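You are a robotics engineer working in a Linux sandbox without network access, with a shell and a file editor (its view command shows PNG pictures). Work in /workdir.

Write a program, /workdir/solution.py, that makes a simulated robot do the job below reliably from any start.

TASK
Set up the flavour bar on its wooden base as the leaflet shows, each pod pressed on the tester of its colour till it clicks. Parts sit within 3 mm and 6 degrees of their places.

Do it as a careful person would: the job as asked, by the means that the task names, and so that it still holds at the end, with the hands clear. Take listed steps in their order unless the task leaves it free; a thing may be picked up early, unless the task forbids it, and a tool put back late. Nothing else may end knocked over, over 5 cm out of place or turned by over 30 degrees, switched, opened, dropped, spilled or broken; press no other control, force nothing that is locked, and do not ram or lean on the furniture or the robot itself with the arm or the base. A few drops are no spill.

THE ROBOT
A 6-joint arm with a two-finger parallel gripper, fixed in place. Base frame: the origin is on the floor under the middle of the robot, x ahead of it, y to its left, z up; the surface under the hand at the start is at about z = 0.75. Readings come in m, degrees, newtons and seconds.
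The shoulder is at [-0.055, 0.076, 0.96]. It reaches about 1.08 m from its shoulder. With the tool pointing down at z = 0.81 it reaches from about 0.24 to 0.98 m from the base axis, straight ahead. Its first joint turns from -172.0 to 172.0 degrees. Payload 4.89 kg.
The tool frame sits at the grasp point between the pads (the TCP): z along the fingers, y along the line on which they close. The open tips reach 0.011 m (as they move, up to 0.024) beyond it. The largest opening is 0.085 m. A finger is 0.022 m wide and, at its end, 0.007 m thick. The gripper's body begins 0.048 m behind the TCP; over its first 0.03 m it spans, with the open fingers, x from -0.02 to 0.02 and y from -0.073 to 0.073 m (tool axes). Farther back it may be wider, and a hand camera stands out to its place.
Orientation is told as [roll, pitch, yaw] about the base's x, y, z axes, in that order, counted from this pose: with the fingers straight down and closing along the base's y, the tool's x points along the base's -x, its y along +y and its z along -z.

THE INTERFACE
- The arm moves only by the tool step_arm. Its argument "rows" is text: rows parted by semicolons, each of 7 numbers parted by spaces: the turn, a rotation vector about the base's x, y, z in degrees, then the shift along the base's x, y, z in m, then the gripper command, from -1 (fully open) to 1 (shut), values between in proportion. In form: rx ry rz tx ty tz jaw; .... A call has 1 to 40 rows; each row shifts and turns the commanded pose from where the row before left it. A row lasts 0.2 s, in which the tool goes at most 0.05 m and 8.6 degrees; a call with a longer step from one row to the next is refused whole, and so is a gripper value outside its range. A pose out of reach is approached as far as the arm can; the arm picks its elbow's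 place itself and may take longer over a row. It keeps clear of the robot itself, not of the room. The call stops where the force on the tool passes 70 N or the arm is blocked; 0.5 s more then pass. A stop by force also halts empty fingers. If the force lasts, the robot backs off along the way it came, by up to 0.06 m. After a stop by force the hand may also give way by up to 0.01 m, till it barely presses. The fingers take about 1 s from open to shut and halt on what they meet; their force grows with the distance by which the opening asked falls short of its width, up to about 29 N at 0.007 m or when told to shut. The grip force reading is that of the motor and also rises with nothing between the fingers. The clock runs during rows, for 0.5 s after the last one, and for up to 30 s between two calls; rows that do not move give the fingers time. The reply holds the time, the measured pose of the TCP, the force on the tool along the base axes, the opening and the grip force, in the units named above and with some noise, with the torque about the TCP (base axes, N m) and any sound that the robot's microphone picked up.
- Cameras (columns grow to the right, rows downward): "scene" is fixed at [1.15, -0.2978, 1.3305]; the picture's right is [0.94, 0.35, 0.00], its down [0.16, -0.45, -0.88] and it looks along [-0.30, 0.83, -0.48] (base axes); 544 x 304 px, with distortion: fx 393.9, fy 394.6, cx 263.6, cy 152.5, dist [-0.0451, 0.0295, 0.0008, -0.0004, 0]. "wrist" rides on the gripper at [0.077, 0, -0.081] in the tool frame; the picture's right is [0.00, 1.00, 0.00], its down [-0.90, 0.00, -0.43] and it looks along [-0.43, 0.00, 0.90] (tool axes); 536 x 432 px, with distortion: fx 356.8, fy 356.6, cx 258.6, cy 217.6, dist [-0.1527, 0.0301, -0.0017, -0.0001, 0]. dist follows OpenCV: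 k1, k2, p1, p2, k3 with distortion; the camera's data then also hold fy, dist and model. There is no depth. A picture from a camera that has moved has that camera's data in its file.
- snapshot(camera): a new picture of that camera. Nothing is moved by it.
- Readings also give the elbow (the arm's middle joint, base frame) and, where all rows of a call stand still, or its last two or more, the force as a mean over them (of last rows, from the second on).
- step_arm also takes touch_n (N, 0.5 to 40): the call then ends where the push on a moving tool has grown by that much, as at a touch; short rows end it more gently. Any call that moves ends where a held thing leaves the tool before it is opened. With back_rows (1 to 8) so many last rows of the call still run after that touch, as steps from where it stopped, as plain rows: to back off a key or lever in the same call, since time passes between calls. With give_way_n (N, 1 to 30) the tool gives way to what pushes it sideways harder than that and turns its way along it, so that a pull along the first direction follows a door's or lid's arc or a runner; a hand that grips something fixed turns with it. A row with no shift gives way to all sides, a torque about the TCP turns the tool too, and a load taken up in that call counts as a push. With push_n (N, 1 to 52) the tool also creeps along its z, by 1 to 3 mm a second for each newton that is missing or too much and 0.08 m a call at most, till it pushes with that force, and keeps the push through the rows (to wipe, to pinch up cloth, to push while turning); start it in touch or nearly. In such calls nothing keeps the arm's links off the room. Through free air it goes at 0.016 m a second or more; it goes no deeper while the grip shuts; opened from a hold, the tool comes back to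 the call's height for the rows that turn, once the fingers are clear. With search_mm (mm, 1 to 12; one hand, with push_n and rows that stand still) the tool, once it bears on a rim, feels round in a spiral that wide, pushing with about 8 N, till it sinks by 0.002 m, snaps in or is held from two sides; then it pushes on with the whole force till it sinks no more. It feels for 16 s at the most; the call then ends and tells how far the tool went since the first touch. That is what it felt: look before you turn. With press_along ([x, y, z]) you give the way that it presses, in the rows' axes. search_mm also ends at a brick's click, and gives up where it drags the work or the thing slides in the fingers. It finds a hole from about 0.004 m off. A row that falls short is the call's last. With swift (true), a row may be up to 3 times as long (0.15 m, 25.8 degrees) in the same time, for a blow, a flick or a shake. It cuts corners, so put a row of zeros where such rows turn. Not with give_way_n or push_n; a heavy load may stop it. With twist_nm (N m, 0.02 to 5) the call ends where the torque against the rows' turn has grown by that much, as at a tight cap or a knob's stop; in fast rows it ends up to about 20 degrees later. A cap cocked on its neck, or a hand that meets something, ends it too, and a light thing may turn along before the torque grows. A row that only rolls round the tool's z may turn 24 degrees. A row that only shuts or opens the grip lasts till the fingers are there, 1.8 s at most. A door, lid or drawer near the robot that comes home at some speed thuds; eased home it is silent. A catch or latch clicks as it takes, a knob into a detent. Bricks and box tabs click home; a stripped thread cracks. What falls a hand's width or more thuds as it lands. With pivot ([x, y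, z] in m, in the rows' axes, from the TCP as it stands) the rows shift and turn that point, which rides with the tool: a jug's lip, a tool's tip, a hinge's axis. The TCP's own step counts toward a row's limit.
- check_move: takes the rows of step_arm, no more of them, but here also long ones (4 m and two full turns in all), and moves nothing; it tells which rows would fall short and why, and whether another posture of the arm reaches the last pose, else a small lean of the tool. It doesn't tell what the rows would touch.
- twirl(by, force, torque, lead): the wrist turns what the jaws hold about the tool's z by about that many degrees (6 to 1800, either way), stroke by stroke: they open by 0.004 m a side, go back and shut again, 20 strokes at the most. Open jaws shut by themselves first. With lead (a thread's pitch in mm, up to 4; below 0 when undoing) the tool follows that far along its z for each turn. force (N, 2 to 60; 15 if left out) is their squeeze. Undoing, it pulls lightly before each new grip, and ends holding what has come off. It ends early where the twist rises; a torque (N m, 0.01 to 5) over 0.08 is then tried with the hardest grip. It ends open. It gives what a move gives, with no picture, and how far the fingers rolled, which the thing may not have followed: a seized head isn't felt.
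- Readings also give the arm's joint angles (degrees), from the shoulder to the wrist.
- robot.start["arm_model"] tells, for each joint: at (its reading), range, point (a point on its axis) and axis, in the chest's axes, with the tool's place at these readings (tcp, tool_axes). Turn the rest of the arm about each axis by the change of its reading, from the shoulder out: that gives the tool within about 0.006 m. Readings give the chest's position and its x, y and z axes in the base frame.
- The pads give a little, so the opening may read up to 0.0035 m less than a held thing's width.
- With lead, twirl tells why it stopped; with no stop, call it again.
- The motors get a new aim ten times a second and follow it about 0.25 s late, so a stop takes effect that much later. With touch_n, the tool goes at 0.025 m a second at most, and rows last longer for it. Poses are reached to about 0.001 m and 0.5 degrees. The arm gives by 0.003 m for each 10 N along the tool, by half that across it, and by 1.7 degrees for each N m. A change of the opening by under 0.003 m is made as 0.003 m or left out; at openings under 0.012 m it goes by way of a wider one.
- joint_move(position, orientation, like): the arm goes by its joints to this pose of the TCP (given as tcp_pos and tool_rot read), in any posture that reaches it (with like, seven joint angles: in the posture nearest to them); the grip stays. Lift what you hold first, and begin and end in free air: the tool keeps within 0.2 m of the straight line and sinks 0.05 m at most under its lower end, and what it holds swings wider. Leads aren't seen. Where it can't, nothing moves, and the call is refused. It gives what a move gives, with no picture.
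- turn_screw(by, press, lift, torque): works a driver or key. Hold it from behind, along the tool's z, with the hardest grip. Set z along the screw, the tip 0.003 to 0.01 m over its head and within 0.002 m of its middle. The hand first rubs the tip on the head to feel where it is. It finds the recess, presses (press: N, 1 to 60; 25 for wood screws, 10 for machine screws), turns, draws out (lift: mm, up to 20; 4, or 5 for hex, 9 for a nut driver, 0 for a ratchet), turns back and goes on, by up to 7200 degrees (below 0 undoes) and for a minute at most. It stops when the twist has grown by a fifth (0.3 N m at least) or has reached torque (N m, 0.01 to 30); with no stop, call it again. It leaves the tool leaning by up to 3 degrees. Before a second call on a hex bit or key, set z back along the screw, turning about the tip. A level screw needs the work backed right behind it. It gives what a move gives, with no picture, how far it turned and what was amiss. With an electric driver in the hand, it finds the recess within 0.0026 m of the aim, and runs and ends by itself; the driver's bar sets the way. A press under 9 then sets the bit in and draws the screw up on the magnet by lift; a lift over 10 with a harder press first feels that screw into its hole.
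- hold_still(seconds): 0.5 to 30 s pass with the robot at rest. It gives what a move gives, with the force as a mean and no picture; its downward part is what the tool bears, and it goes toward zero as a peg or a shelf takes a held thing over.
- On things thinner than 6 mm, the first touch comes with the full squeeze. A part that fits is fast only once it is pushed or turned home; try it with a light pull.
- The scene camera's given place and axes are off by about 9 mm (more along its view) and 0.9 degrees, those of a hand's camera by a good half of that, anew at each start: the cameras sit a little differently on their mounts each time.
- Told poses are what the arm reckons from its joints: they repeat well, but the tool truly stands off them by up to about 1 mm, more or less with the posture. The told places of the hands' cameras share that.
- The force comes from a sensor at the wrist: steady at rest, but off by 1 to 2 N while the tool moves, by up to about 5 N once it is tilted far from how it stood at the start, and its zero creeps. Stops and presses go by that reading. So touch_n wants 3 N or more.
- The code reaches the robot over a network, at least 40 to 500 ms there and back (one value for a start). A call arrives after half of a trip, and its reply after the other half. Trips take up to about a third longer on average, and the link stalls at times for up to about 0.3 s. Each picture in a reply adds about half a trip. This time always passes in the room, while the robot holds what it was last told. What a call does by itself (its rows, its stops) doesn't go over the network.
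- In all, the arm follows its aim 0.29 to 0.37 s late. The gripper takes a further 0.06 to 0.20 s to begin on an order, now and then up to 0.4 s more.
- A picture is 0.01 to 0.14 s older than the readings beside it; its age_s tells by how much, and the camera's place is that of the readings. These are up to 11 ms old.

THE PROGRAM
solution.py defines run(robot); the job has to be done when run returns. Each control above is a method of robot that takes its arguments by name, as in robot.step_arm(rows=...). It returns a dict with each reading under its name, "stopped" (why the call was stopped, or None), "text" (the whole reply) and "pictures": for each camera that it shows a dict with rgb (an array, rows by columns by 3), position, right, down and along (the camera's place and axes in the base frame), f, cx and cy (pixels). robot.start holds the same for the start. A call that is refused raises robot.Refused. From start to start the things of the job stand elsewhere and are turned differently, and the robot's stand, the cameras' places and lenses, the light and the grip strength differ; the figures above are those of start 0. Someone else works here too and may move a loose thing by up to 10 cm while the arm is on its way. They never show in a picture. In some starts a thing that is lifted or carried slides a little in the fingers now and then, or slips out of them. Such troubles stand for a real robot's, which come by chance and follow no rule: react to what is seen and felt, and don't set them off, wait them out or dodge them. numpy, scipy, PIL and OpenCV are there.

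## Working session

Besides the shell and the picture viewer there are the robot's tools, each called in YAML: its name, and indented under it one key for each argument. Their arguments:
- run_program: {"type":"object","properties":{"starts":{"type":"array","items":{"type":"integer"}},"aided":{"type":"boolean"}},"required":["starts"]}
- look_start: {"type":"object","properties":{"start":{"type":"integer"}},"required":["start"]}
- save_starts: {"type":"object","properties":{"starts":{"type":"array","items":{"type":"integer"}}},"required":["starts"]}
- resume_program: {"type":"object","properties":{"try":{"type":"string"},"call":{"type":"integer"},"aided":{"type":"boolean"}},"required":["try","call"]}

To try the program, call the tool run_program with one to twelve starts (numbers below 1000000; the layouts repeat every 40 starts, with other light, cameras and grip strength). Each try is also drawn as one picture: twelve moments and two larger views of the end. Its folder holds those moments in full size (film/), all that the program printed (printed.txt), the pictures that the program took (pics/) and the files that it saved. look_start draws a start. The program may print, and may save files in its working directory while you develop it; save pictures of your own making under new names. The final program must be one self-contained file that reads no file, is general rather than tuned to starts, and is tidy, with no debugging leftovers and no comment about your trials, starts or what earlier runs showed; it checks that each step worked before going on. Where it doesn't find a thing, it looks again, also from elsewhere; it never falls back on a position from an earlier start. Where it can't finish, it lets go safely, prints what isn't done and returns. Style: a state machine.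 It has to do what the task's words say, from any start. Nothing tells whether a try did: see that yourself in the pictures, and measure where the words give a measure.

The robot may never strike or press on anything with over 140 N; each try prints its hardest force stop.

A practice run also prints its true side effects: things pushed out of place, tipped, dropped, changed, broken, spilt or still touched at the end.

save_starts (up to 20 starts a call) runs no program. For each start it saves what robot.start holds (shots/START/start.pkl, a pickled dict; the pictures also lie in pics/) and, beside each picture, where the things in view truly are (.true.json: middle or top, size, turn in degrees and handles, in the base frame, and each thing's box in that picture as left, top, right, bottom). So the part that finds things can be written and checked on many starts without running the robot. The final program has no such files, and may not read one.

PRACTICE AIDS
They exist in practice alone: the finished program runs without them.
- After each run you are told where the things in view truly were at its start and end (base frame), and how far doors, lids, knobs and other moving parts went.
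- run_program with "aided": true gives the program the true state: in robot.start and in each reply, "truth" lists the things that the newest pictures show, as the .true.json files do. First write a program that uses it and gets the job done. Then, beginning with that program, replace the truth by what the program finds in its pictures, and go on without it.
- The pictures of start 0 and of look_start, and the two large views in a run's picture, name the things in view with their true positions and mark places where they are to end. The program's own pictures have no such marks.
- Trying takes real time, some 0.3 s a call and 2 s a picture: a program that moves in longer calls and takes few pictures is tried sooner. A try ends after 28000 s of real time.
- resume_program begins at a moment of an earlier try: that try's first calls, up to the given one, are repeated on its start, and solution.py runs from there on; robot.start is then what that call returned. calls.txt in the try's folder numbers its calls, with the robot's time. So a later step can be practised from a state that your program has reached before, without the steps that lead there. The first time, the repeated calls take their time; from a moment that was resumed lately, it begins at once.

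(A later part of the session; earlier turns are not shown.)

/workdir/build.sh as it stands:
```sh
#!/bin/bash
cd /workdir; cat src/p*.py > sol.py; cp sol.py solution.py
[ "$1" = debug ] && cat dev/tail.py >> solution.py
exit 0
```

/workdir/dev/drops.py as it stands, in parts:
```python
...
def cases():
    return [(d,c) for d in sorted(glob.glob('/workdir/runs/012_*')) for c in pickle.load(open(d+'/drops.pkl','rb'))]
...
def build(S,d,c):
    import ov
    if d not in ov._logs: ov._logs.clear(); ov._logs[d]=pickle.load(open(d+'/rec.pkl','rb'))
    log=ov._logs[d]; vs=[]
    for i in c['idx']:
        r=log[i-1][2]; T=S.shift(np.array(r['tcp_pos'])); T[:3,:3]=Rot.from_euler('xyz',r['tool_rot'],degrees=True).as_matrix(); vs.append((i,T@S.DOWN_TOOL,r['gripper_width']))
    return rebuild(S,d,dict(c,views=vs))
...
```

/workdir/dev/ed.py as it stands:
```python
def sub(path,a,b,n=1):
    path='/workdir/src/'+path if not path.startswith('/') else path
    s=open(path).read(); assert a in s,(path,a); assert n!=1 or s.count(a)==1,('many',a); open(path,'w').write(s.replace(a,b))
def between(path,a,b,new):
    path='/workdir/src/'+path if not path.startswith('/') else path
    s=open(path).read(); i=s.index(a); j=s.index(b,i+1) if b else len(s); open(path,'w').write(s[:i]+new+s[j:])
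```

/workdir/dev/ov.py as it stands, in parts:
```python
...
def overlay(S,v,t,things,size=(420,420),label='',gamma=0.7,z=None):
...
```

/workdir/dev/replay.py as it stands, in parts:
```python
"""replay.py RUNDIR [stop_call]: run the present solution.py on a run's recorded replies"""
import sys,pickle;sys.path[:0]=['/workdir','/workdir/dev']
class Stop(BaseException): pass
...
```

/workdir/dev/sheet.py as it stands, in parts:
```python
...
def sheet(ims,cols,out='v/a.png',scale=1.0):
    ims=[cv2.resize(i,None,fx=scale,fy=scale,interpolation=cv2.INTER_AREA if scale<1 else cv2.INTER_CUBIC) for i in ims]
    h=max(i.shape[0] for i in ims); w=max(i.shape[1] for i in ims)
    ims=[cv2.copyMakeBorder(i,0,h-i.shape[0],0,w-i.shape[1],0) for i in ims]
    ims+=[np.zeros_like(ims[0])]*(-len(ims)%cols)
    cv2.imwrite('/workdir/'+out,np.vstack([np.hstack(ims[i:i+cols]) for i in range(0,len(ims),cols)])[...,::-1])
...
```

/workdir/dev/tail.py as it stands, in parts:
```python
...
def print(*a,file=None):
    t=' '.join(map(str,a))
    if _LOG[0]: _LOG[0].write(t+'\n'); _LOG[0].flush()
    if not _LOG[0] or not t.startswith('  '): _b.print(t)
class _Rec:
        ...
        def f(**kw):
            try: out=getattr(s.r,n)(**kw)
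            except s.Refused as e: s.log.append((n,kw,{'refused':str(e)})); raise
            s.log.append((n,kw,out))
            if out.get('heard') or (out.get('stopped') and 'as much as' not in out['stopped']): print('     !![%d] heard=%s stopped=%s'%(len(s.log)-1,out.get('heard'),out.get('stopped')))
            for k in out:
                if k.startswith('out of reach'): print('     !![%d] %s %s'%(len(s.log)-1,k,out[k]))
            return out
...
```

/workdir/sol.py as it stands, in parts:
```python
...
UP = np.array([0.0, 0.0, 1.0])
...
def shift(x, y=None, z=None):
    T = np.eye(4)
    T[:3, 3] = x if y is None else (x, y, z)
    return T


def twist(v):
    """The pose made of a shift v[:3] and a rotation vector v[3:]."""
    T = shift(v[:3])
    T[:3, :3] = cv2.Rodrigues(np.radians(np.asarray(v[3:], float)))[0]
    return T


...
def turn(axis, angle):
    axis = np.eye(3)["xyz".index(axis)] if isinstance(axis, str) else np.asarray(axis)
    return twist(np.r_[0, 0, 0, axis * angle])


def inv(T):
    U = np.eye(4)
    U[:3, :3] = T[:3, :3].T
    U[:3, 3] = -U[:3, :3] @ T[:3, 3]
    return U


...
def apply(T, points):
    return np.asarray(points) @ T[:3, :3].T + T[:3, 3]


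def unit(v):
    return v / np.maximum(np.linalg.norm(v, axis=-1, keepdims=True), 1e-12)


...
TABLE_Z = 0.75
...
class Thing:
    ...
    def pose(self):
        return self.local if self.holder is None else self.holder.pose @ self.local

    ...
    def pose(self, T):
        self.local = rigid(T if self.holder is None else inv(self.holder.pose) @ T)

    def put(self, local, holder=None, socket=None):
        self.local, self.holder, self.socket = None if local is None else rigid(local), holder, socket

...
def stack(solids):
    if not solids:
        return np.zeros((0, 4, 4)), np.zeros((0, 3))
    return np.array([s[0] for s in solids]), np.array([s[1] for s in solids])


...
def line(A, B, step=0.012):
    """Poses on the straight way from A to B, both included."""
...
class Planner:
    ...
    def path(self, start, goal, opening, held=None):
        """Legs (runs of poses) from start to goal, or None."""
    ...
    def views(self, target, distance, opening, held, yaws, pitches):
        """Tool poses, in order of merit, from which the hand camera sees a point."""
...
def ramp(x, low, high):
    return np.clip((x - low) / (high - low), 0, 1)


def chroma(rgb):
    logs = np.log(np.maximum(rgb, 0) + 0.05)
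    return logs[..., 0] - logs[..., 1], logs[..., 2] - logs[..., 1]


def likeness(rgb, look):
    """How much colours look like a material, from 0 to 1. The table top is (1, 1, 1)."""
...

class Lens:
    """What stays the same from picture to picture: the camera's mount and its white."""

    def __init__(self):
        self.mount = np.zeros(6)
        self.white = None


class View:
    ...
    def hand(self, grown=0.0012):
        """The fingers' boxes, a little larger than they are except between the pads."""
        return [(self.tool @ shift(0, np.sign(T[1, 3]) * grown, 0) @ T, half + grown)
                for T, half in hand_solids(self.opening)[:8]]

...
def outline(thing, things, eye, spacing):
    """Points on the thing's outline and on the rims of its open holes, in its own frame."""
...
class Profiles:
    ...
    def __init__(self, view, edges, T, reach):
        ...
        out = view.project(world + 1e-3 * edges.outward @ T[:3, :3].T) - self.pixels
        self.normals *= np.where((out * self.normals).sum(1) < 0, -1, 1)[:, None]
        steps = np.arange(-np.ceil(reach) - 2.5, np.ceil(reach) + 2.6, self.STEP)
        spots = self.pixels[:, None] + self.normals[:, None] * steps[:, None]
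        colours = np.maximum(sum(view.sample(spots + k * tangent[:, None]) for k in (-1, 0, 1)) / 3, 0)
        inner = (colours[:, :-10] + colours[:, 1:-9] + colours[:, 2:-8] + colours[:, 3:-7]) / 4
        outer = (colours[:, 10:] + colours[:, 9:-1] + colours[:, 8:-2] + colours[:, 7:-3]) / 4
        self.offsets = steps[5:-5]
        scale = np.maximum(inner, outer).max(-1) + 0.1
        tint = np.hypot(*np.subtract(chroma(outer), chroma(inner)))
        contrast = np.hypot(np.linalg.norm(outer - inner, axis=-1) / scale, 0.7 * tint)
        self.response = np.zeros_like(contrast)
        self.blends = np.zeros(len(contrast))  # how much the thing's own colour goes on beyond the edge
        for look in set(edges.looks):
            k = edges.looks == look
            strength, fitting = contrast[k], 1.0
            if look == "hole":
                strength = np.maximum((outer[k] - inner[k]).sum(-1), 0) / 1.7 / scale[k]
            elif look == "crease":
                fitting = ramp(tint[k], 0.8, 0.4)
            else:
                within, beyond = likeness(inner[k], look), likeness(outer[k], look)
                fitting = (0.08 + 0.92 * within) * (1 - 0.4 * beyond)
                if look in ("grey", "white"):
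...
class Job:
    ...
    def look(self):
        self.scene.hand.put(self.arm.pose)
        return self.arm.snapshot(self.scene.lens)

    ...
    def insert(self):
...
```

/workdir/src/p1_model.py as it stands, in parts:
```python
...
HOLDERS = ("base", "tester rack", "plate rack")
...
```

View /workdir/v/a.png

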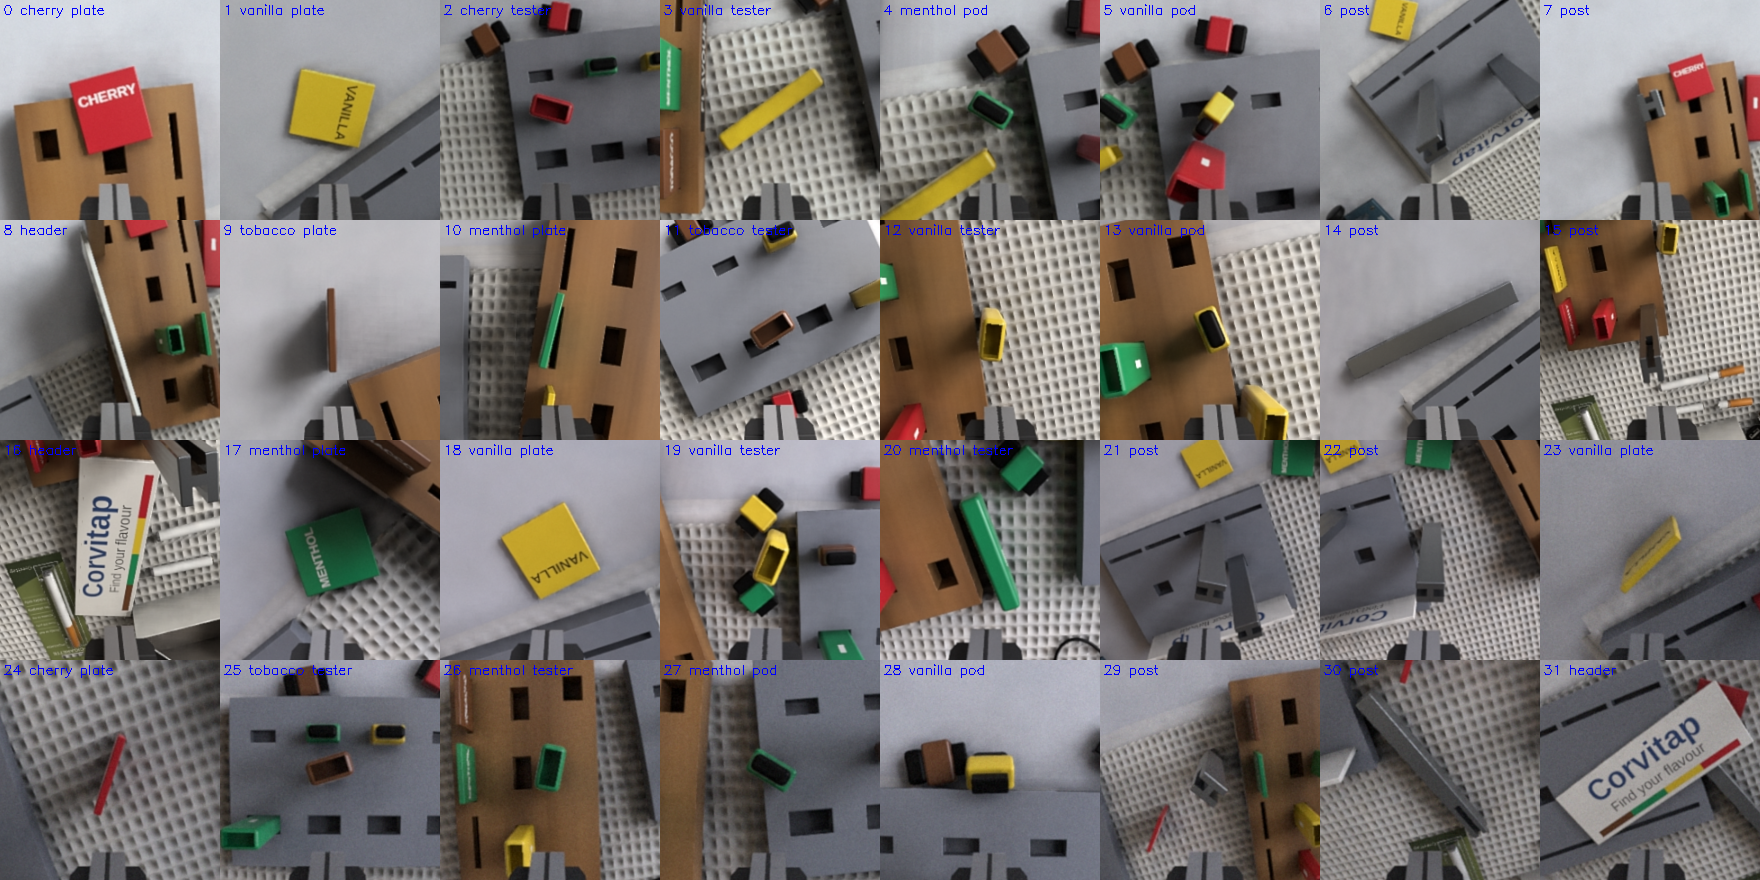

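```bash
cd /workdir && cat > src/p3b_finder.py <<'EOF'
# ------------------------------------------------------------------ finding a loose part

CORNERS = np.array(list(itertools.product((-1, 1), repeat=3)))
BOX_EDGES = np.array([(i, j) for i, j in itertools.combinations(range(8), 2) if (CORNERS[i] != CORNERS[j]).sum() == 1])
NEUTRAL = 0.3  # the worth of a spot that is hidden, or that shows a known thing


class Clues:
    """A picture without its distortion, as maps of what speaks for a missing part."""

    TURNS = 16

    def __init__(self, view, part, things):
        self.view, self.eye, self.look = view, view.pose[:3, 3], part.boxes[0].look
        K = np.eye(3)
        K[[0, 1], [0, 1]], K[:2, 2] = view.focal, view.centre
        self.matrix = K @ view.pose[:3, :3].T
        self.rgb = np.maximum(cv2.undistort(view.rgb, K, view.distortion), 0)
        self.depth, faces, alike, holes = self.render(things)
        explained = cv2.dilate((cv2.morphologyEx(faces, cv2.MORPH_GRADIENT, np.ones((3, 3))) > 0) + holes, np.ones((3, 3)))
        self.colour = likeness(self.rgb, self.look).astype(np.float32)
        self.filling = np.where(alike, NEUTRAL * self.colour, self.colour)
        if len(part.boxes) > 1:
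            self.filling = np.maximum(self.filling, 0.6 * likeness(self.rgb, "black"))
        if self.look == "grey":
            busy = np.sqrt(abs(cv2.cornerMinEigenVal(np.log(self.rgb.mean(-1) + 0.05), 7)))
            self.filling = self.colour * ramp(busy, 0.06, 0.02)
        ys, xs = np.mgrid[-6:7, -6:7]
        sides = []
        for angle in np.arange(self.TURNS) * 2 * np.pi / self.TURNS:
            c, s = np.cos(angle), np.sin(angle)
            kernel = np.exp(-0.5 * ((xs * c + ys * s - 1.8) / 0.6) ** 2 - 0.5 * ((ys * c - xs * s) / 2.5) ** 2)
            side = cv2.filter2D(self.rgb, -1, (kernel / kernel.sum()).astype(np.float32))
            sides.append((side, likeness(side, self.look)))
        edges = []
        for (outer, beyond), (inner, within) in zip(sides, sides[self.TURNS // 2:] + sides):
            strength = contrast(inner, outer)[0]
            worth = (0.08 + 0.92 * within) * (1 - 0.3 * beyond) * strength ** 2 / (strength ** 2 + 0.18 ** 2)
            worth = np.where(explained, np.minimum(worth, NEUTRAL), worth).astype(np.float32)
            edges.append(cv2.GaussianBlur(cv2.dilate(worth, np.ones((2, 2))) / 2 + worth / 2, (0, 0), 0.8))
        self.edges = np.array(edges)

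    def project(self, points):
        """Pixels and depths."""
        q = (points - self.eye) @ self.matrix.T
        return q[..., :2] / np.maximum(q[..., 2:], 1e-3), q[..., 2]

    def rays(self, pixels):
        return np.concatenate([pixels, np.ones_like(pixels[..., :1])], -1) @ np.linalg.inv(self.matrix).T

    def render(self, things):
        """For each pixel: the depth and face of the known thing there, if it looks like the part, if it is a hole."""
        known = [t for t in things if t.known]
        solids = [(T, half, b.look) for t in known for (T, half), b in zip(t.solids(), t.boxes)]
        solids += [(t.pose @ shift(s.x, s.y, s.z), np.r_[s.mouth, 0.001] / 2, "hole")
                   for t in known for s in t.sockets if s.z < 0.1]
        solids += [(T, half, "hand") for T, half in self.view.hand()]
        depth, faces = np.full(self.rgb.shape[:2], 9.0), np.zeros(self.rgb.shape[:2], np.uint16)
        for n, (T, half, _) in enumerate(solids):
            corners, distances = self.project(apply(T, CORNERS * half))
            if distances.min() < 0.01:
                continue
            hull = cv2.convexHull(np.rint(corners).astype(np.int32))
            ys, xs = np.nonzero(cv2.fillConvexPoly(np.zeros(faces.shape, np.uint8), hull, 1))
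            start, ray = apply(inv(T), self.eye), self.rays(np.c_[xs, ys]) @ T[:3, :3] + 1e-12
            enter = np.minimum((-half - start) / ray, (half - start) / ray)
            front = enter.max(1) < depth[ys, xs]
            depth[ys[front], xs[front]] = enter.max(1)[front]
            faces[ys[front], xs[front]] = 3 * (n + 1) + enter.argmax(1)[front]
        looks = np.array([""] + [look.replace("wood", "tobacco") for _, _, look in solids])
        alike, holes = ((looks == look).astype(np.uint8)[faces // 3] for look in (self.look, "hole"))
        return depth, faces, cv2.dilate(alike, np.ones((3, 3))) > 0, holes

    def read(self, pixels, depths, normals=None):
        """The worth of spots on a part's faces or, with their outward normals, on its outline."""
        x, y = (np.clip(np.rint(pixels[..., k]), 0, self.view.shape[k] - 1).astype(int) for k in (0, 1))
        if normals is None:
            worth = self.filling[y, x]
        else:
            angle = np.arctan2(normals[..., 1], normals[..., 0]) * self.TURNS / (2 * np.pi)
            worth = self.edges[np.rint(angle).astype(int) % self.TURNS, y, x]
        return np.where(self.view.within(pixels) & (depths < self.depth[y, x] + 0.006), worth, NEUTRAL)

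    def along(self, ends, depths, inside):
        """The mean worth of stretches of outline, given a pixel on the inner side of each."""
        way = ends[..., 1, :] - ends[..., 0, :]
        normals = way[..., ::-1] * (1, -1)
        normals *= np.sign(((ends[..., 0, :] - inside) * normals).sum(-1, keepdims=True))
        t = np.linspace(0.1, 0.9, 6)
        return self.read(ends[..., :1, :] + t[:, None] * way[..., None, :],
                         depths[..., :1] + t * np.diff(depths), normals[..., None, :]).mean(-1)

    def either_side(self, ends, depths):
        across = (ends[..., 1, :] - ends[..., 0, :])[..., ::-1] * (1, -1)
        return np.maximum(*(self.along(ends, depths, ends[..., 0, :] + k * across) for k in (1, -1)))

    def lines(self):
        """The straight edges that may belong to the part, by their two ends."""
        detector = cv2.createLineSegmentDetector(cv2.LSD_REFINE_STD)
        found = [detector.detect(np.clip(image, 0, 255).astype(np.uint8))[0]
                 for image in (230 * np.sqrt(self.rgb.mean(-1)), 100 * self.colour)]
        ends = np.concatenate([f.reshape(-1, 2, 2) for f in found if f is not None] + [np.zeros((0, 2, 2))])
        length = np.linalg.norm(ends[:, 1] - ends[:, 0], axis=1)
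        merit = (self.either_side(ends, np.zeros((len(ends), 2))) - NEUTRAL) * np.sqrt(length) * (length > 7)
        return ends[np.argsort(-merit)[:min(150, (merit > 0).sum())]]

    def merit(self, poses, half):
        """How well a box would suit the picture at each of the poses."""
        R, middle = poses[:, :3, :3], poses[:, :3, 3]
        corners, depths = self.project(middle[:, None] + (CORNERS * half) @ R.transpose(0, 2, 1))
        eye = np.einsum("ni,nij->nj", self.eye - middle, R)
        borders = (CORNERS[BOX_EDGES].sum(1) / 2 * eye[:, None] > half).sum(-1) == 1
        chosen = np.argsort(~borders, axis=1)[:, :6]
        rows = np.arange(len(poses))[:, None]
        ends, end_depths = (a[rows[..., None], BOX_EDGES[chosen]] for a in (corners, depths))
        weights = borders[rows, chosen] * np.sqrt(np.linalg.norm(ends[:, :, 1] - ends[:, :, 0], axis=-1)) + 1e-6
        centre = corners.mean(1, keepdims=True)
        rim = (self.along(ends, end_depths, centre) * weights).sum(1) / weights.sum(1)
        spots = centre + np.concatenate([(corners - centre) * k for k in (0.35, 0.7)], 1)
        return 0.7 * rim + 0.3 * self.read(spots, np.tile(depths, 2) * 0.5 + depths.min(1)[:, None] * 0.5).mean(1)


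def space_lines(clues, longest):
    """Edges that the pictures agree on, by their two ends in space."""
    lines = [c.lines() for c in clues]
    found = []
    for (a, seen_a), (b, seen_b) in itertools.permutations(zip(clues, lines), 2):
        rays, sight = a.rays(seen_a), b.rays(seen_b)
        planes = np.cross(sight[:, 0], sight[:, 1])
        reach = (planes @ (b.eye - a.eye))[None, :, None] / (np.einsum("aek,bk->abe", rays, planes) + 1e-12)
        ends = a.eye + reach[..., None] * rays[:, None]
        way = seen_b[:, 1] - seen_b[:, 0]
        share = ((b.project(ends)[0] - seen_b[:, :1]) * way[:, None]).sum(-1) / (way ** 2).sum(-1)[:, None]
        overlap = np.minimum(share.max(-1), 1) - np.maximum(share.min(-1), 0)
        length = np.linalg.norm(ends[:, :, 1] - ends[:, :, 0], axis=-1)
        found.append(ends[(overlap > 0.5 * np.maximum(np.ptp(share, axis=-1), 0.6)) & (length < 1.1 * longest)
                          & (abs(ends[..., 2] - TABLE_Z - 0.1) < 0.106).all(-1)])
    ends = np.concatenate(found)
    length = np.linalg.norm(ends[:, 1] - ends[:, 0], axis=1)
    merit = (np.mean([c.either_side(*c.project(ends)) for c in clues], 0) - NEUTRAL) * np.sqrt(length)
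    return ends[np.argsort(-merit)[:120]]


def boxes_along(ends, half):
    """The poses in which a box has one of its edges on a line."""
    poses = []
    length, middle = np.linalg.norm(ends[1] - ends[0]), ends.mean(0)
    rolls = np.radians(np.arange(0, 360, 10))[:, None]
    for k, sign in itertools.product(np.nonzero(2 * half > max(0.85 * length, 0.008))[0], (1, -1)):
        way = sign * unit(ends[1] - ends[0])
        level = unit(np.cross(way, UP + 1e-6))
        first = level * np.cos(rolls) + np.cross(way, level) * np.sin(rolls)
        R = np.roll(np.stack([way + 0 * first, first, np.cross(way, first)], -1), k, -1)
        spare = half[k] - length / 2
        for slide in (0, spare, -spare) if spare > 0.002 else (0,):
            T = np.tile(np.eye(4), (len(R), 1, 1))
            T[:, :3, :3], T[:, :3, 3] = R, middle + slide * way - R @ (half * (np.arange(3) != k))
            poses.append(T)
    return poses


def sightings(views, part, things, count=8):
    """The likeliest poses of a loose part, however it stands, lies or leans."""
    body = part.boxes[0]
    half = body.size / 2 - 0.2 * body.radius
    clues = [Clues(view, part, things) for view in views]
    random = np.random.default_rng(0)

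    def merit(poses):
        sunk = TABLE_Z - poses[:, 2, 3] + abs(poses[:, 2, :3]) @ half
        return np.mean([c.merit(poses, half) for c in clues], 0) - 20 * np.maximum(sunk - 0.002, 0)

    def distinct(poses, merits, most):
        kept, outlines = [], []
        for k in np.argsort(-merits)[:3000]:
            corners = apply(poses[k], CORNERS * half)
            if not kept or np.linalg.norm(np.array(outlines)[:, :, None] - corners, axis=-1).min(1).max(1).min() > 0.005:
                kept.append(k)
                outlines.append(corners)
            if len(kept) == most:
                break
        return poses[kept], merits[kept]

    seeds = [T for ends in space_lines(clues, 2 * half.max()) for T in boxes_along(ends, half)]
    if not seeds:
        return []
    poses = np.concatenate(seeds)
    poses = poses[poses[:, 2, 3] - abs(poses[:, 2, :3]) @ half > TABLE_Z - 0.008]
    poses, _ = distinct(poses, merit(poses), 60)
    arms = np.hypot(np.roll(half, 1), np.roll(half, 2))
    for size in (0.003, 0.002, 0.0015, 0.001, 0.001, 0.0007, 0.0005):
        steps = random.normal(size=(60, 6)) * size * (random.random((60, 6)) < 0.5) * np.r_[1, 1, 1, np.degrees(1 / arms)]
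        trials = poses[:, None] @ np.array([np.eye(4)] + [twist(s) for s in steps])
        merits = merit(trials.reshape(-1, 4, 4)).reshape(len(poses), -1)
        poses, merits = trials[np.arange(len(poses)), merits.argmax(1)], merits.max(1)
    return [(m, T @ shift(-body.centre)) for T, m in zip(*distinct(poses, merits, count))]


EOF
python3 - <<'EOF'
import sys; sys.path.insert(0,'/workdir/dev')
from ed import *
sub('p3_vision.py','''        scale = np.maximum(inner, outer).max(-1) + 0.1
        tint = np.hypot(*np.subtract(chroma(outer), chroma(inner)))
        contrast = np.hypot(np.linalg.norm(outer - inner, axis=-1) / scale, 0.7 * tint)
        self.response = np.zeros_like(contrast)
        self.blends = np.zeros(len(contrast))  # how much the thing's own colour goes on beyond the edge
''','''        step, tint, scale = contrast(inner, outer)
        self.response = np.zeros_like(step)
        self.blends = np.zeros(len(step))  # how much the thing's own colour goes on beyond the edge
''')
sub('p3_vision.py','strength, fitting = contrast[k], 1.0','strength, fitting = step[k], 1.0')
sub('p3_vision.py','''class Lens:''','''def contrast(a, b):
    """How much two colours differ, in all and in tint alone, and how bright they are."""
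    scale = np.maximum(a, b).max(-1) + 0.1
    tint = np.hypot(*np.subtract(chroma(a), chroma(b)))
    return np.hypot(np.linalg.norm(a - b, axis=-1) / scale, 0.7 * tint), tint, scale


class Lens:''')
EOF
mv src/p3b_finder.py src/p3x_finder.py; mv src/p3_vision.py src/p3a_vision.py; ./build.sh; ls src
cat > dev/findtest.py <<'EOF'
from drops import *
import sol as S,time
C=cases(); sel=[int(a) for a in sys.argv[1:]] or range(len(C)); ims=[]
for n in sel:
    d,c=C[n]; views,t,things=build(S,d,c); tr=np.array(c['truth']['centre']); t0=time.time()
    r=S.sightings(views[:3],t,things); dt=time.time()-t0
    e=[np.linalg.norm(T[:3,3]-tr)*1e3 for m,T in r]
    print(n,c['name'],'%.0fs'%dt,' '.join('%.2f/%d'%(m,x) for (m,T),x in zip(r,e)),flush=True)
    if r:
        t.put(r[0][1]); ims.append(overlay(S,views[0],t,things,(220,220),'%d %.2f'%(n,r[0][0])))
sheet(ims,8)
EOF
cd dev && export OMP_NUM_THREADS=1 && timeout 500 python3 findtest.py 0 2 4 6 9 14 16 30
```

```text
p1_model.py
p2_plan.py
p3a_vision.py
p3x_finder.py
p4_scene.py
p5_arm.py
p6_job.py
0 cherry plate 3s 0.75/0 0.72/1 0.66/5 0.65/13 0.65/7 0.64/13 0.64/9 0.64/13
2 cherry tester 3s 0.80/0 0.75/2 0.70/6 0.67/14 0.65/11 0.64/12 0.61/3 0.60/9
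4 menthol pod 3s 0.57/0 0.56/1 0.55/1 0.55/2 0.54/3 0.53/2 0.53/1 0.53/2
6 post 3s 0.47/145 0.47/150 0.47/147 0.45/90 0.45/91 0.45/135 0.45/137 0.44/137
9 tobacco plate 3s 0.72/0 0.66/2 0.51/9 0.50/13 0.48/3 0.47/9 0.46/8 0.45/9
14 post 3s 0.70/1 0.68/1 0.68/5 0.68/2 0.68/1 0.68/5 0.67/8 0.67/5
16 header 3s 0.55/235 0.55/234 0.55/240 0.55/238 0.55/241 0.54/161 0.54/12 0.53/14
30 post 3s 0.51/1 0.51/1 0.49/2 0.49/3 0.49/11 0.48/6 0.48/4 0.48/7
```

```bash
cd /workdir/dev && export OMP_NUM_THREADS=1 && timeout 500 python3 findtest.py | cut -c1-90
```

```text
0 cherry plate 3s 0.75/0 0.72/1 0.66/5 0.65/13 0.65/7 0.64/13 0.64/9 0.64/13
1 vanilla plate 3s 0.91/0 0.87/1 0.86/2 0.85/3 0.83/3 0.82/1 0.80/3 0.79/5
2 cherry tester 3s 0.80/0 0.75/2 0.70/6 0.67/14 0.65/11 0.64/12 0.61/3 0.60/9
3 vanilla tester 3s 0.69/0 0.68/2 0.67/2 0.66/0 0.66/4 0.66/5 0.65/3 0.63/8
4 menthol pod 3s 0.57/0 0.56/1 0.55/1 0.55/2 0.54/3 0.53/2 0.53/1 0.53/2
5 vanilla pod 3s 0.74/0 0.72/4 0.72/3 0.69/4 0.68/3 0.68/4 0.67/3 0.67/4
6 post 3s 0.47/145 0.47/150 0.47/147 0.45/90 0.45/91 0.45/135 0.45/137 0.44/137
7 post 3s 0.49/24 0.48/25 0.48/25 0.48/106 0.48/0 0.47/23 0.47/5 0.47/20
8 header 3s 0.57/7 0.56/2 0.55/20 0.52/55 0.52/77 0.51/7 0.51/204 0.51/204
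9 tobacco plate 3s 0.72/0 0.66/2 0.51/9 0.50/13 0.48/3 0.47/9 0.46/8 0.45/9
10 menthol plate 3s 0.74/1 0.68/1 0.67/2 0.66/4 0.66/1 0.61/6 0.60/3 0.59/7
11 tobacco tester 3s 0.63/2 0.58/5 0.57/7 0.57/4 0.57/6 0.56/6 0.54/1 0.54/11
12 vanilla tester 3s 0.73/1 0.66/3 0.60/2
13 vanilla pod 3s 0.70/63 0.69/60 0.68/60 0.68/62 0.68/63 0.67/63 0.66/57 0.65/60
14 post 3s 0.70/1 0.68/1 0.68/5 0.68/2 0.68/1 0.68/5 0.67/8 0.67/5
15 post 3s 0.45/203 0.44/191 0.44/183 0.43/185 0.43/186 0.43/184 0.43/177 0.43/175
16 header 3s 0.55/235 0.55/234 0.55/240 0.55/238 0.55/241 0.54/161 0.54/12 0.53/14
17 menthol plate 3s 0.75/2 0.74/2 0.70/5 0.68/18 0.66/4 0.66/3 0.65/2 0.65/8
18 vanilla plate 3s 0.91/2 0.87/1 0.87/2 0.83/4 0.78/6 0.77/4 0.76/2 0.74/4
19 vanilla tester 3s 0.80/2 0.76/5 0.75/5 0.66/11 0.61/5
20 menthol tester 3s 0.72/2 0.69/4 0.67/3 0.61/6 0.60/4 0.57/4 0.57/14 0.56/7
21 post 3s 0.54/89 0.50/81 0.49/80 0.46/65 0.46/73 0.45/58 0.44/48 0.44/52
22 post 3s 0.52/117 0.48/111 0.48/74 0.48/79 0.47/75 0.47/76 0.46/57 0.46/73
23 vanilla plate 3s 0.69/1 0.63/2 0.62/3 0.61/3 0.61/1
24 cherry plate 3s 0.79/1 0.71/1 0.70/3 0.68/3 0.56/10 0.50/8 0.48/6 0.46/28
25 tobacco tester 3s 0.64/2 0.60/6 0.60/2 0.60/13 0.58/5 0.57/17 0.57/6 0.55/7
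26 menthol tester 3s 0.69/1 0.65/3 0.65/8 0.63/6 0.61/6 0.61/9 0.61/13 0.58/15
27 menthol pod 3s 0.57/96 0.57/96 0.56/77 0.55/3 0.54/96 0.54/97 0.54/95 0.54/95
28 vanilla pod 3s 0.83/3 0.83/2 0.82/2 0.82/5 0.82/2 0.82/2 0.80/2 0.74/1
29 post 3s 0.43/169 0.42/168 0.42/165 0.40/161 0.39/171 0.39/163 0.39/161 0.39/24
30 post 3s 0.51/1 0.51/1 0.49/2 0.49/3 0.49/11 0.48/6 0.48/4 0.48/7
31 header 3s 0.75/1 0.72/2 0.71/11 0.71/10 0.69/15 0.68/11 0.68/3 0.68/10
```

View /workdir/v/a.png

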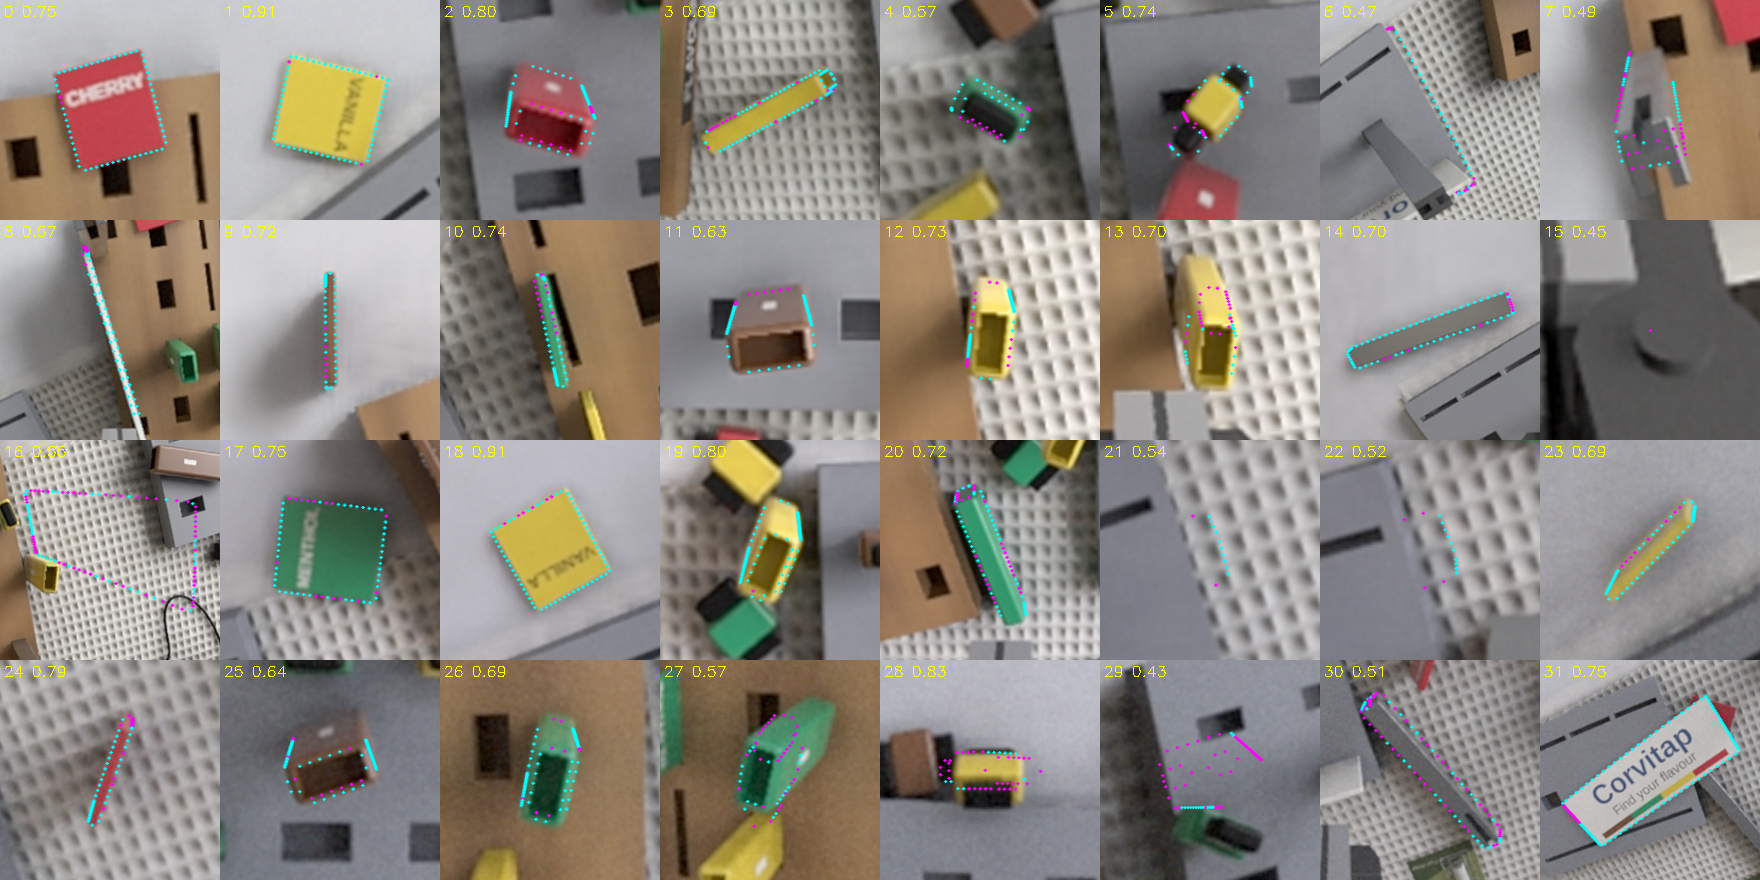

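```bash
cd /workdir/dev && export OMP_NUM_THREADS=1 && cat > t1.py <<'EOF'
from drops import *
import sol as S,time
C=cases(); ims=[]
for n in (6,15,21,29):
    d,c=C[n]; views,t,things=build(S,d,c); tr=c['truth']; T=S.shift(np.array(tr['centre']))@S.turn('z',tr['yaw'])
    cl=[S.Clues(v,t,things) for v in views[:3]]; half=t.size/2
    print(n,tr['yaw'],[round(float(k.merit(T[None],half)[0]),2) for k in cl])
    L=S.space_lines(cl,0.155); print('  vertical lines near',[(i,int(np.linalg.norm(e[1]-e[0])*1e3)) for i,e in enumerate(L) if np.linalg.norm(e[:,:2]-T[:2,3],axis=1).max()<0.016])
    for k in cl:
        im=(np.clip(k.rgb*0.8,0,1)**0.7*255).astype(np.uint8)
        for e in k.lines(): cv2.line(im,tuple(np.rint(e[0]).astype(int)),tuple(np.rint(e[1]).astype(int)),(255,0,0),1)
        px=k.project(T[:3,3])[0]; M=np.array([[1.2,0,150-1.2*px[0]],[0,1.2,150-1.2*px[1]]]); ims.append(cv2.warpAffine(im,M,(300,300)))
sheet(ims,6)
EOF
python3 t1.py
```

```text
6 -47.0 [0.49, 0.45, 0.43]
  vertical lines near []
15 -142.0 [0.37, 0.47, 0.39]
  vertical lines near []
21 -82.0 [0.46, 0.4, 0.39]
  vertical lines near []
29 -103.0 [0.46, 0.44, 0.48]
  vertical lines near [(87, 40), (94, 39), (108, 38), (112, 38)]
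```

View /workdir/v/a.png

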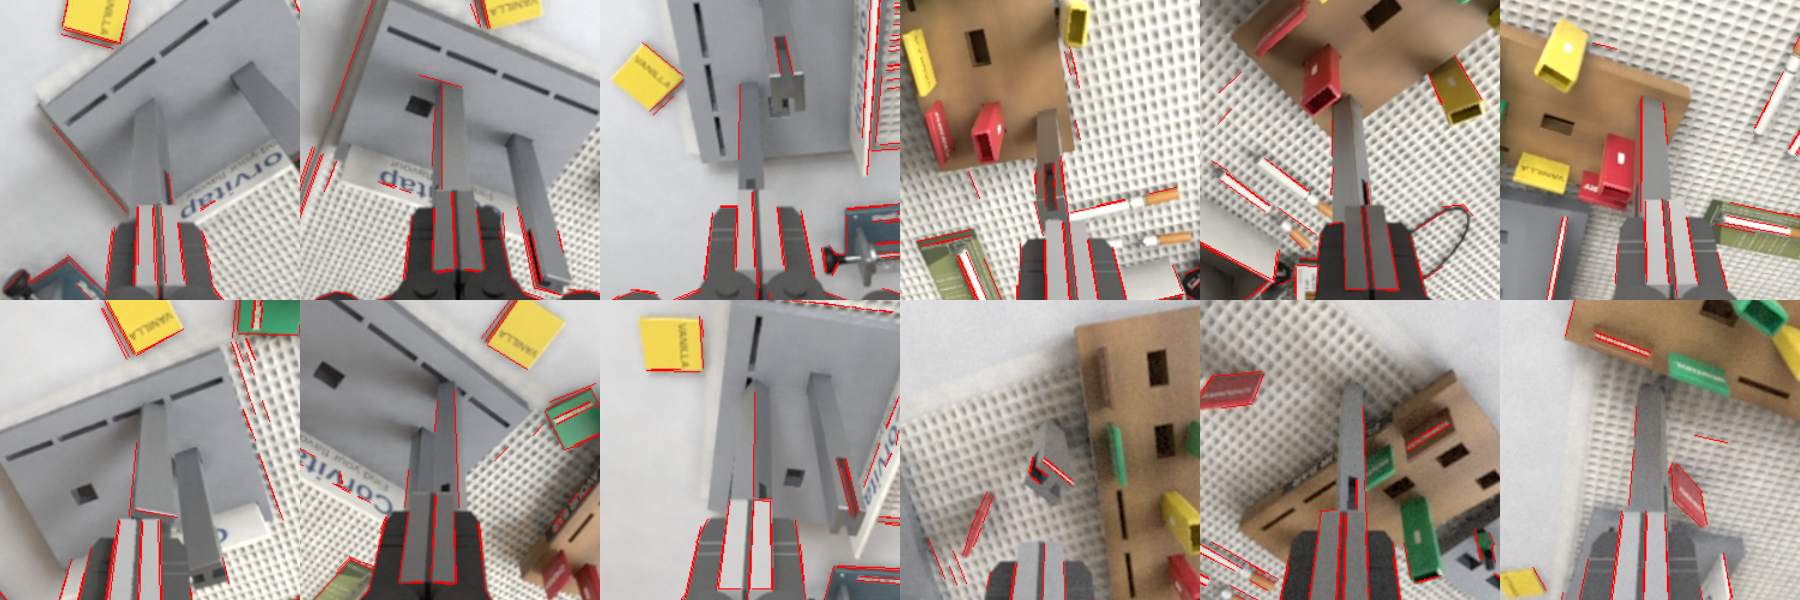

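```bash
cd /workdir && export OMP_NUM_THREADS=1 && python3 - <<'EOF'
import sys; sys.path.insert(0,'/workdir/dev')
from ed import *
F='p3x_finder.py'
sub(F,'''        self.depth, faces, alike, holes = self.render(things)
        explained = cv2.dilate((cv2.morphologyEx(faces, cv2.MORPH_GRADIENT, np.ones((3, 3))) > 0) + holes, np.ones((3, 3)))
''','''        self.depth, alike, explained = self.render(things)
''')
sub(F,'''the depth and face of the known thing there, if it looks like the part, if it is a hole."""''','''the depth of the known thing there, if it looks like the part, if it has an edge."""''')
sub(F,'''        solids += [(T, half, "hand") for T, half in self.view.hand()]''','''        solids += [(T, half, "hole") for T, half in self.view.hand(0.002)]''')
sub(F,'''        return depth, faces, cv2.dilate(alike, np.ones((3, 3))) > 0, holes
''','''        near = np.ones((3, 3))
        edges = holes + (cv2.morphologyEx(faces, cv2.MORPH_GRADIENT, near) > 0)
        return depth, cv2.dilate(alike, near) > 0, cv2.dilate(edges, near) > 0
''')
sub(F,'''        edges = []
        for (outer''','''        edges, faint = [], 0.1 if self.look == "grey" else 0.18
        for (outer''')
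sub(F,'''(1 - 0.3 * beyond) * strength ** 2 / (strength ** 2 + 0.18 ** 2)''','''(1 - faint * beyond) * strength ** 2 / (strength ** 2 + faint ** 2)''')
sub(F,'''230 * np.sqrt(self.rgb.mean(-1))''','''230 + 110 * np.log(self.rgb.mean(-1) + 0.08)''')
sub(F,'''        sunk = TABLE_Z - poses[:, 2, 3] + abs(poses[:, 2, :3]) @ half
''','''        sunk = TABLE_Z - poses[:, 2, 3] + abs(poses[:, 2, :3]) @ half
        core = poses[:, None, :3, 3] + (CORNERS * half * 0.45) @ poses[:, :3, :3].transpose(0, 2, 1)
        for T, size in holders:
            sunk = np.maximum(sunk, (size - abs(apply(inv(T), core))).min(-1).max(-1))
''')
sub(F,'''    random = np.random.default_rng(0)
''','''    holders = [t.solids()[0] for t in things if t.kind in HOLDERS and t.known]
    random = np.random.default_rng(0)
''')
EOF
./build.sh; cd dev; timeout 500 python3 findtest.py 6 7 8 14 15 16 21 22 29 30 31| cut -c1-90; sed -i 's/views\[:3\],t,things); dt/views[V0:V0+3],t,things); dt/; s/^C=cases/import os; V0=int(os.environ.get("V0",0))\nC=cases/' findtest.py; V0=3 python3 findtest.py 6 7 8 15 16 21 22 29 | cut -c1-90
```

```text
6 post 3s 0.61/119 0.61/124 0.61/120 0.61/122 0.60/120 0.60/127 0.59/121 0.59/119
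7 post 3s 0.62/103 0.62/106 0.60/105 0.59/97 0.58/93 0.56/111 0.56/110 0.56/114
8 header 3s 0.58/1 0.58/7 0.56/16 0.55/17 0.54/56 0.53/207 0.52/49 0.52/209
14 post 3s 0.83/2 0.83/3 0.83/1 0.83/5 0.82/7 0.82/4 0.81/7 0.81/1
15 post 3s 0.51/202 0.50/196 0.50/181 0.50/196 0.49/176 0.49/182 0.49/178 0.49/182
16 header 3s 0.62/202 0.61/204 0.61/193 0.61/206 0.60/220 0.60/208 0.60/199 0.59/214
21 post 3s 0.55/21 0.55/22 0.54/19 0.53/23 0.53/17 0.53/23 0.52/23 0.52/19
22 post 3s 0.65/4 0.62/3 0.61/2 0.60/95 0.60/5 0.59/6 0.58/93 0.58/95
29 post 3s 0.60/3 0.59/3 0.59/2 0.59/1 0.59/6 0.59/3 0.59/4 0.58/4
30 post 3s 0.63/0 0.63/2 0.62/4 0.62/9 0.62/3 0.62/1 0.62/6 0.61/2
31 header 3s 0.78/1 0.76/2 0.76/2 0.71/10 0.70/15 0.69/5 0.69/11 0.69/10
6 post 3s 0.68/0 0.67/4 0.66/120 0.66/14 0.66/118 0.66/4 0.66/17 0.66/2
7 post 3s 0.67/14 0.66/11 0.66/8 0.66/11 0.65/13 0.64/9 0.63/12 0.63/26
8 header 3s 0.56/3 0.55/13 0.54/19 0.52/56 0.52/48 0.52/62 0.51/58 0.51/7
15 post 3s 0.52/17 0.51/194 0.51/193 0.50/197 0.50/192 0.49/179 0.49/188 0.49/194
16 header 3s 0.73/2 0.67/19 0.66/43 0.65/57 0.65/43 0.65/16 0.64/56 0.64/54
21 post 3s 0.66/16 0.64/6 0.64/5 0.63/2 0.62/22 0.60/19 0.60/19 0.60/15
22 post 3s 0.72/3 0.70/2 0.67/4 0.66/8 0.66/2 0.65/6 0.65/4 0.64/3
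29 post 3s 0.66/1 0.66/1 0.66/4 0.66/3 0.65/2 0.65/4 0.65/4 0.64/2
```

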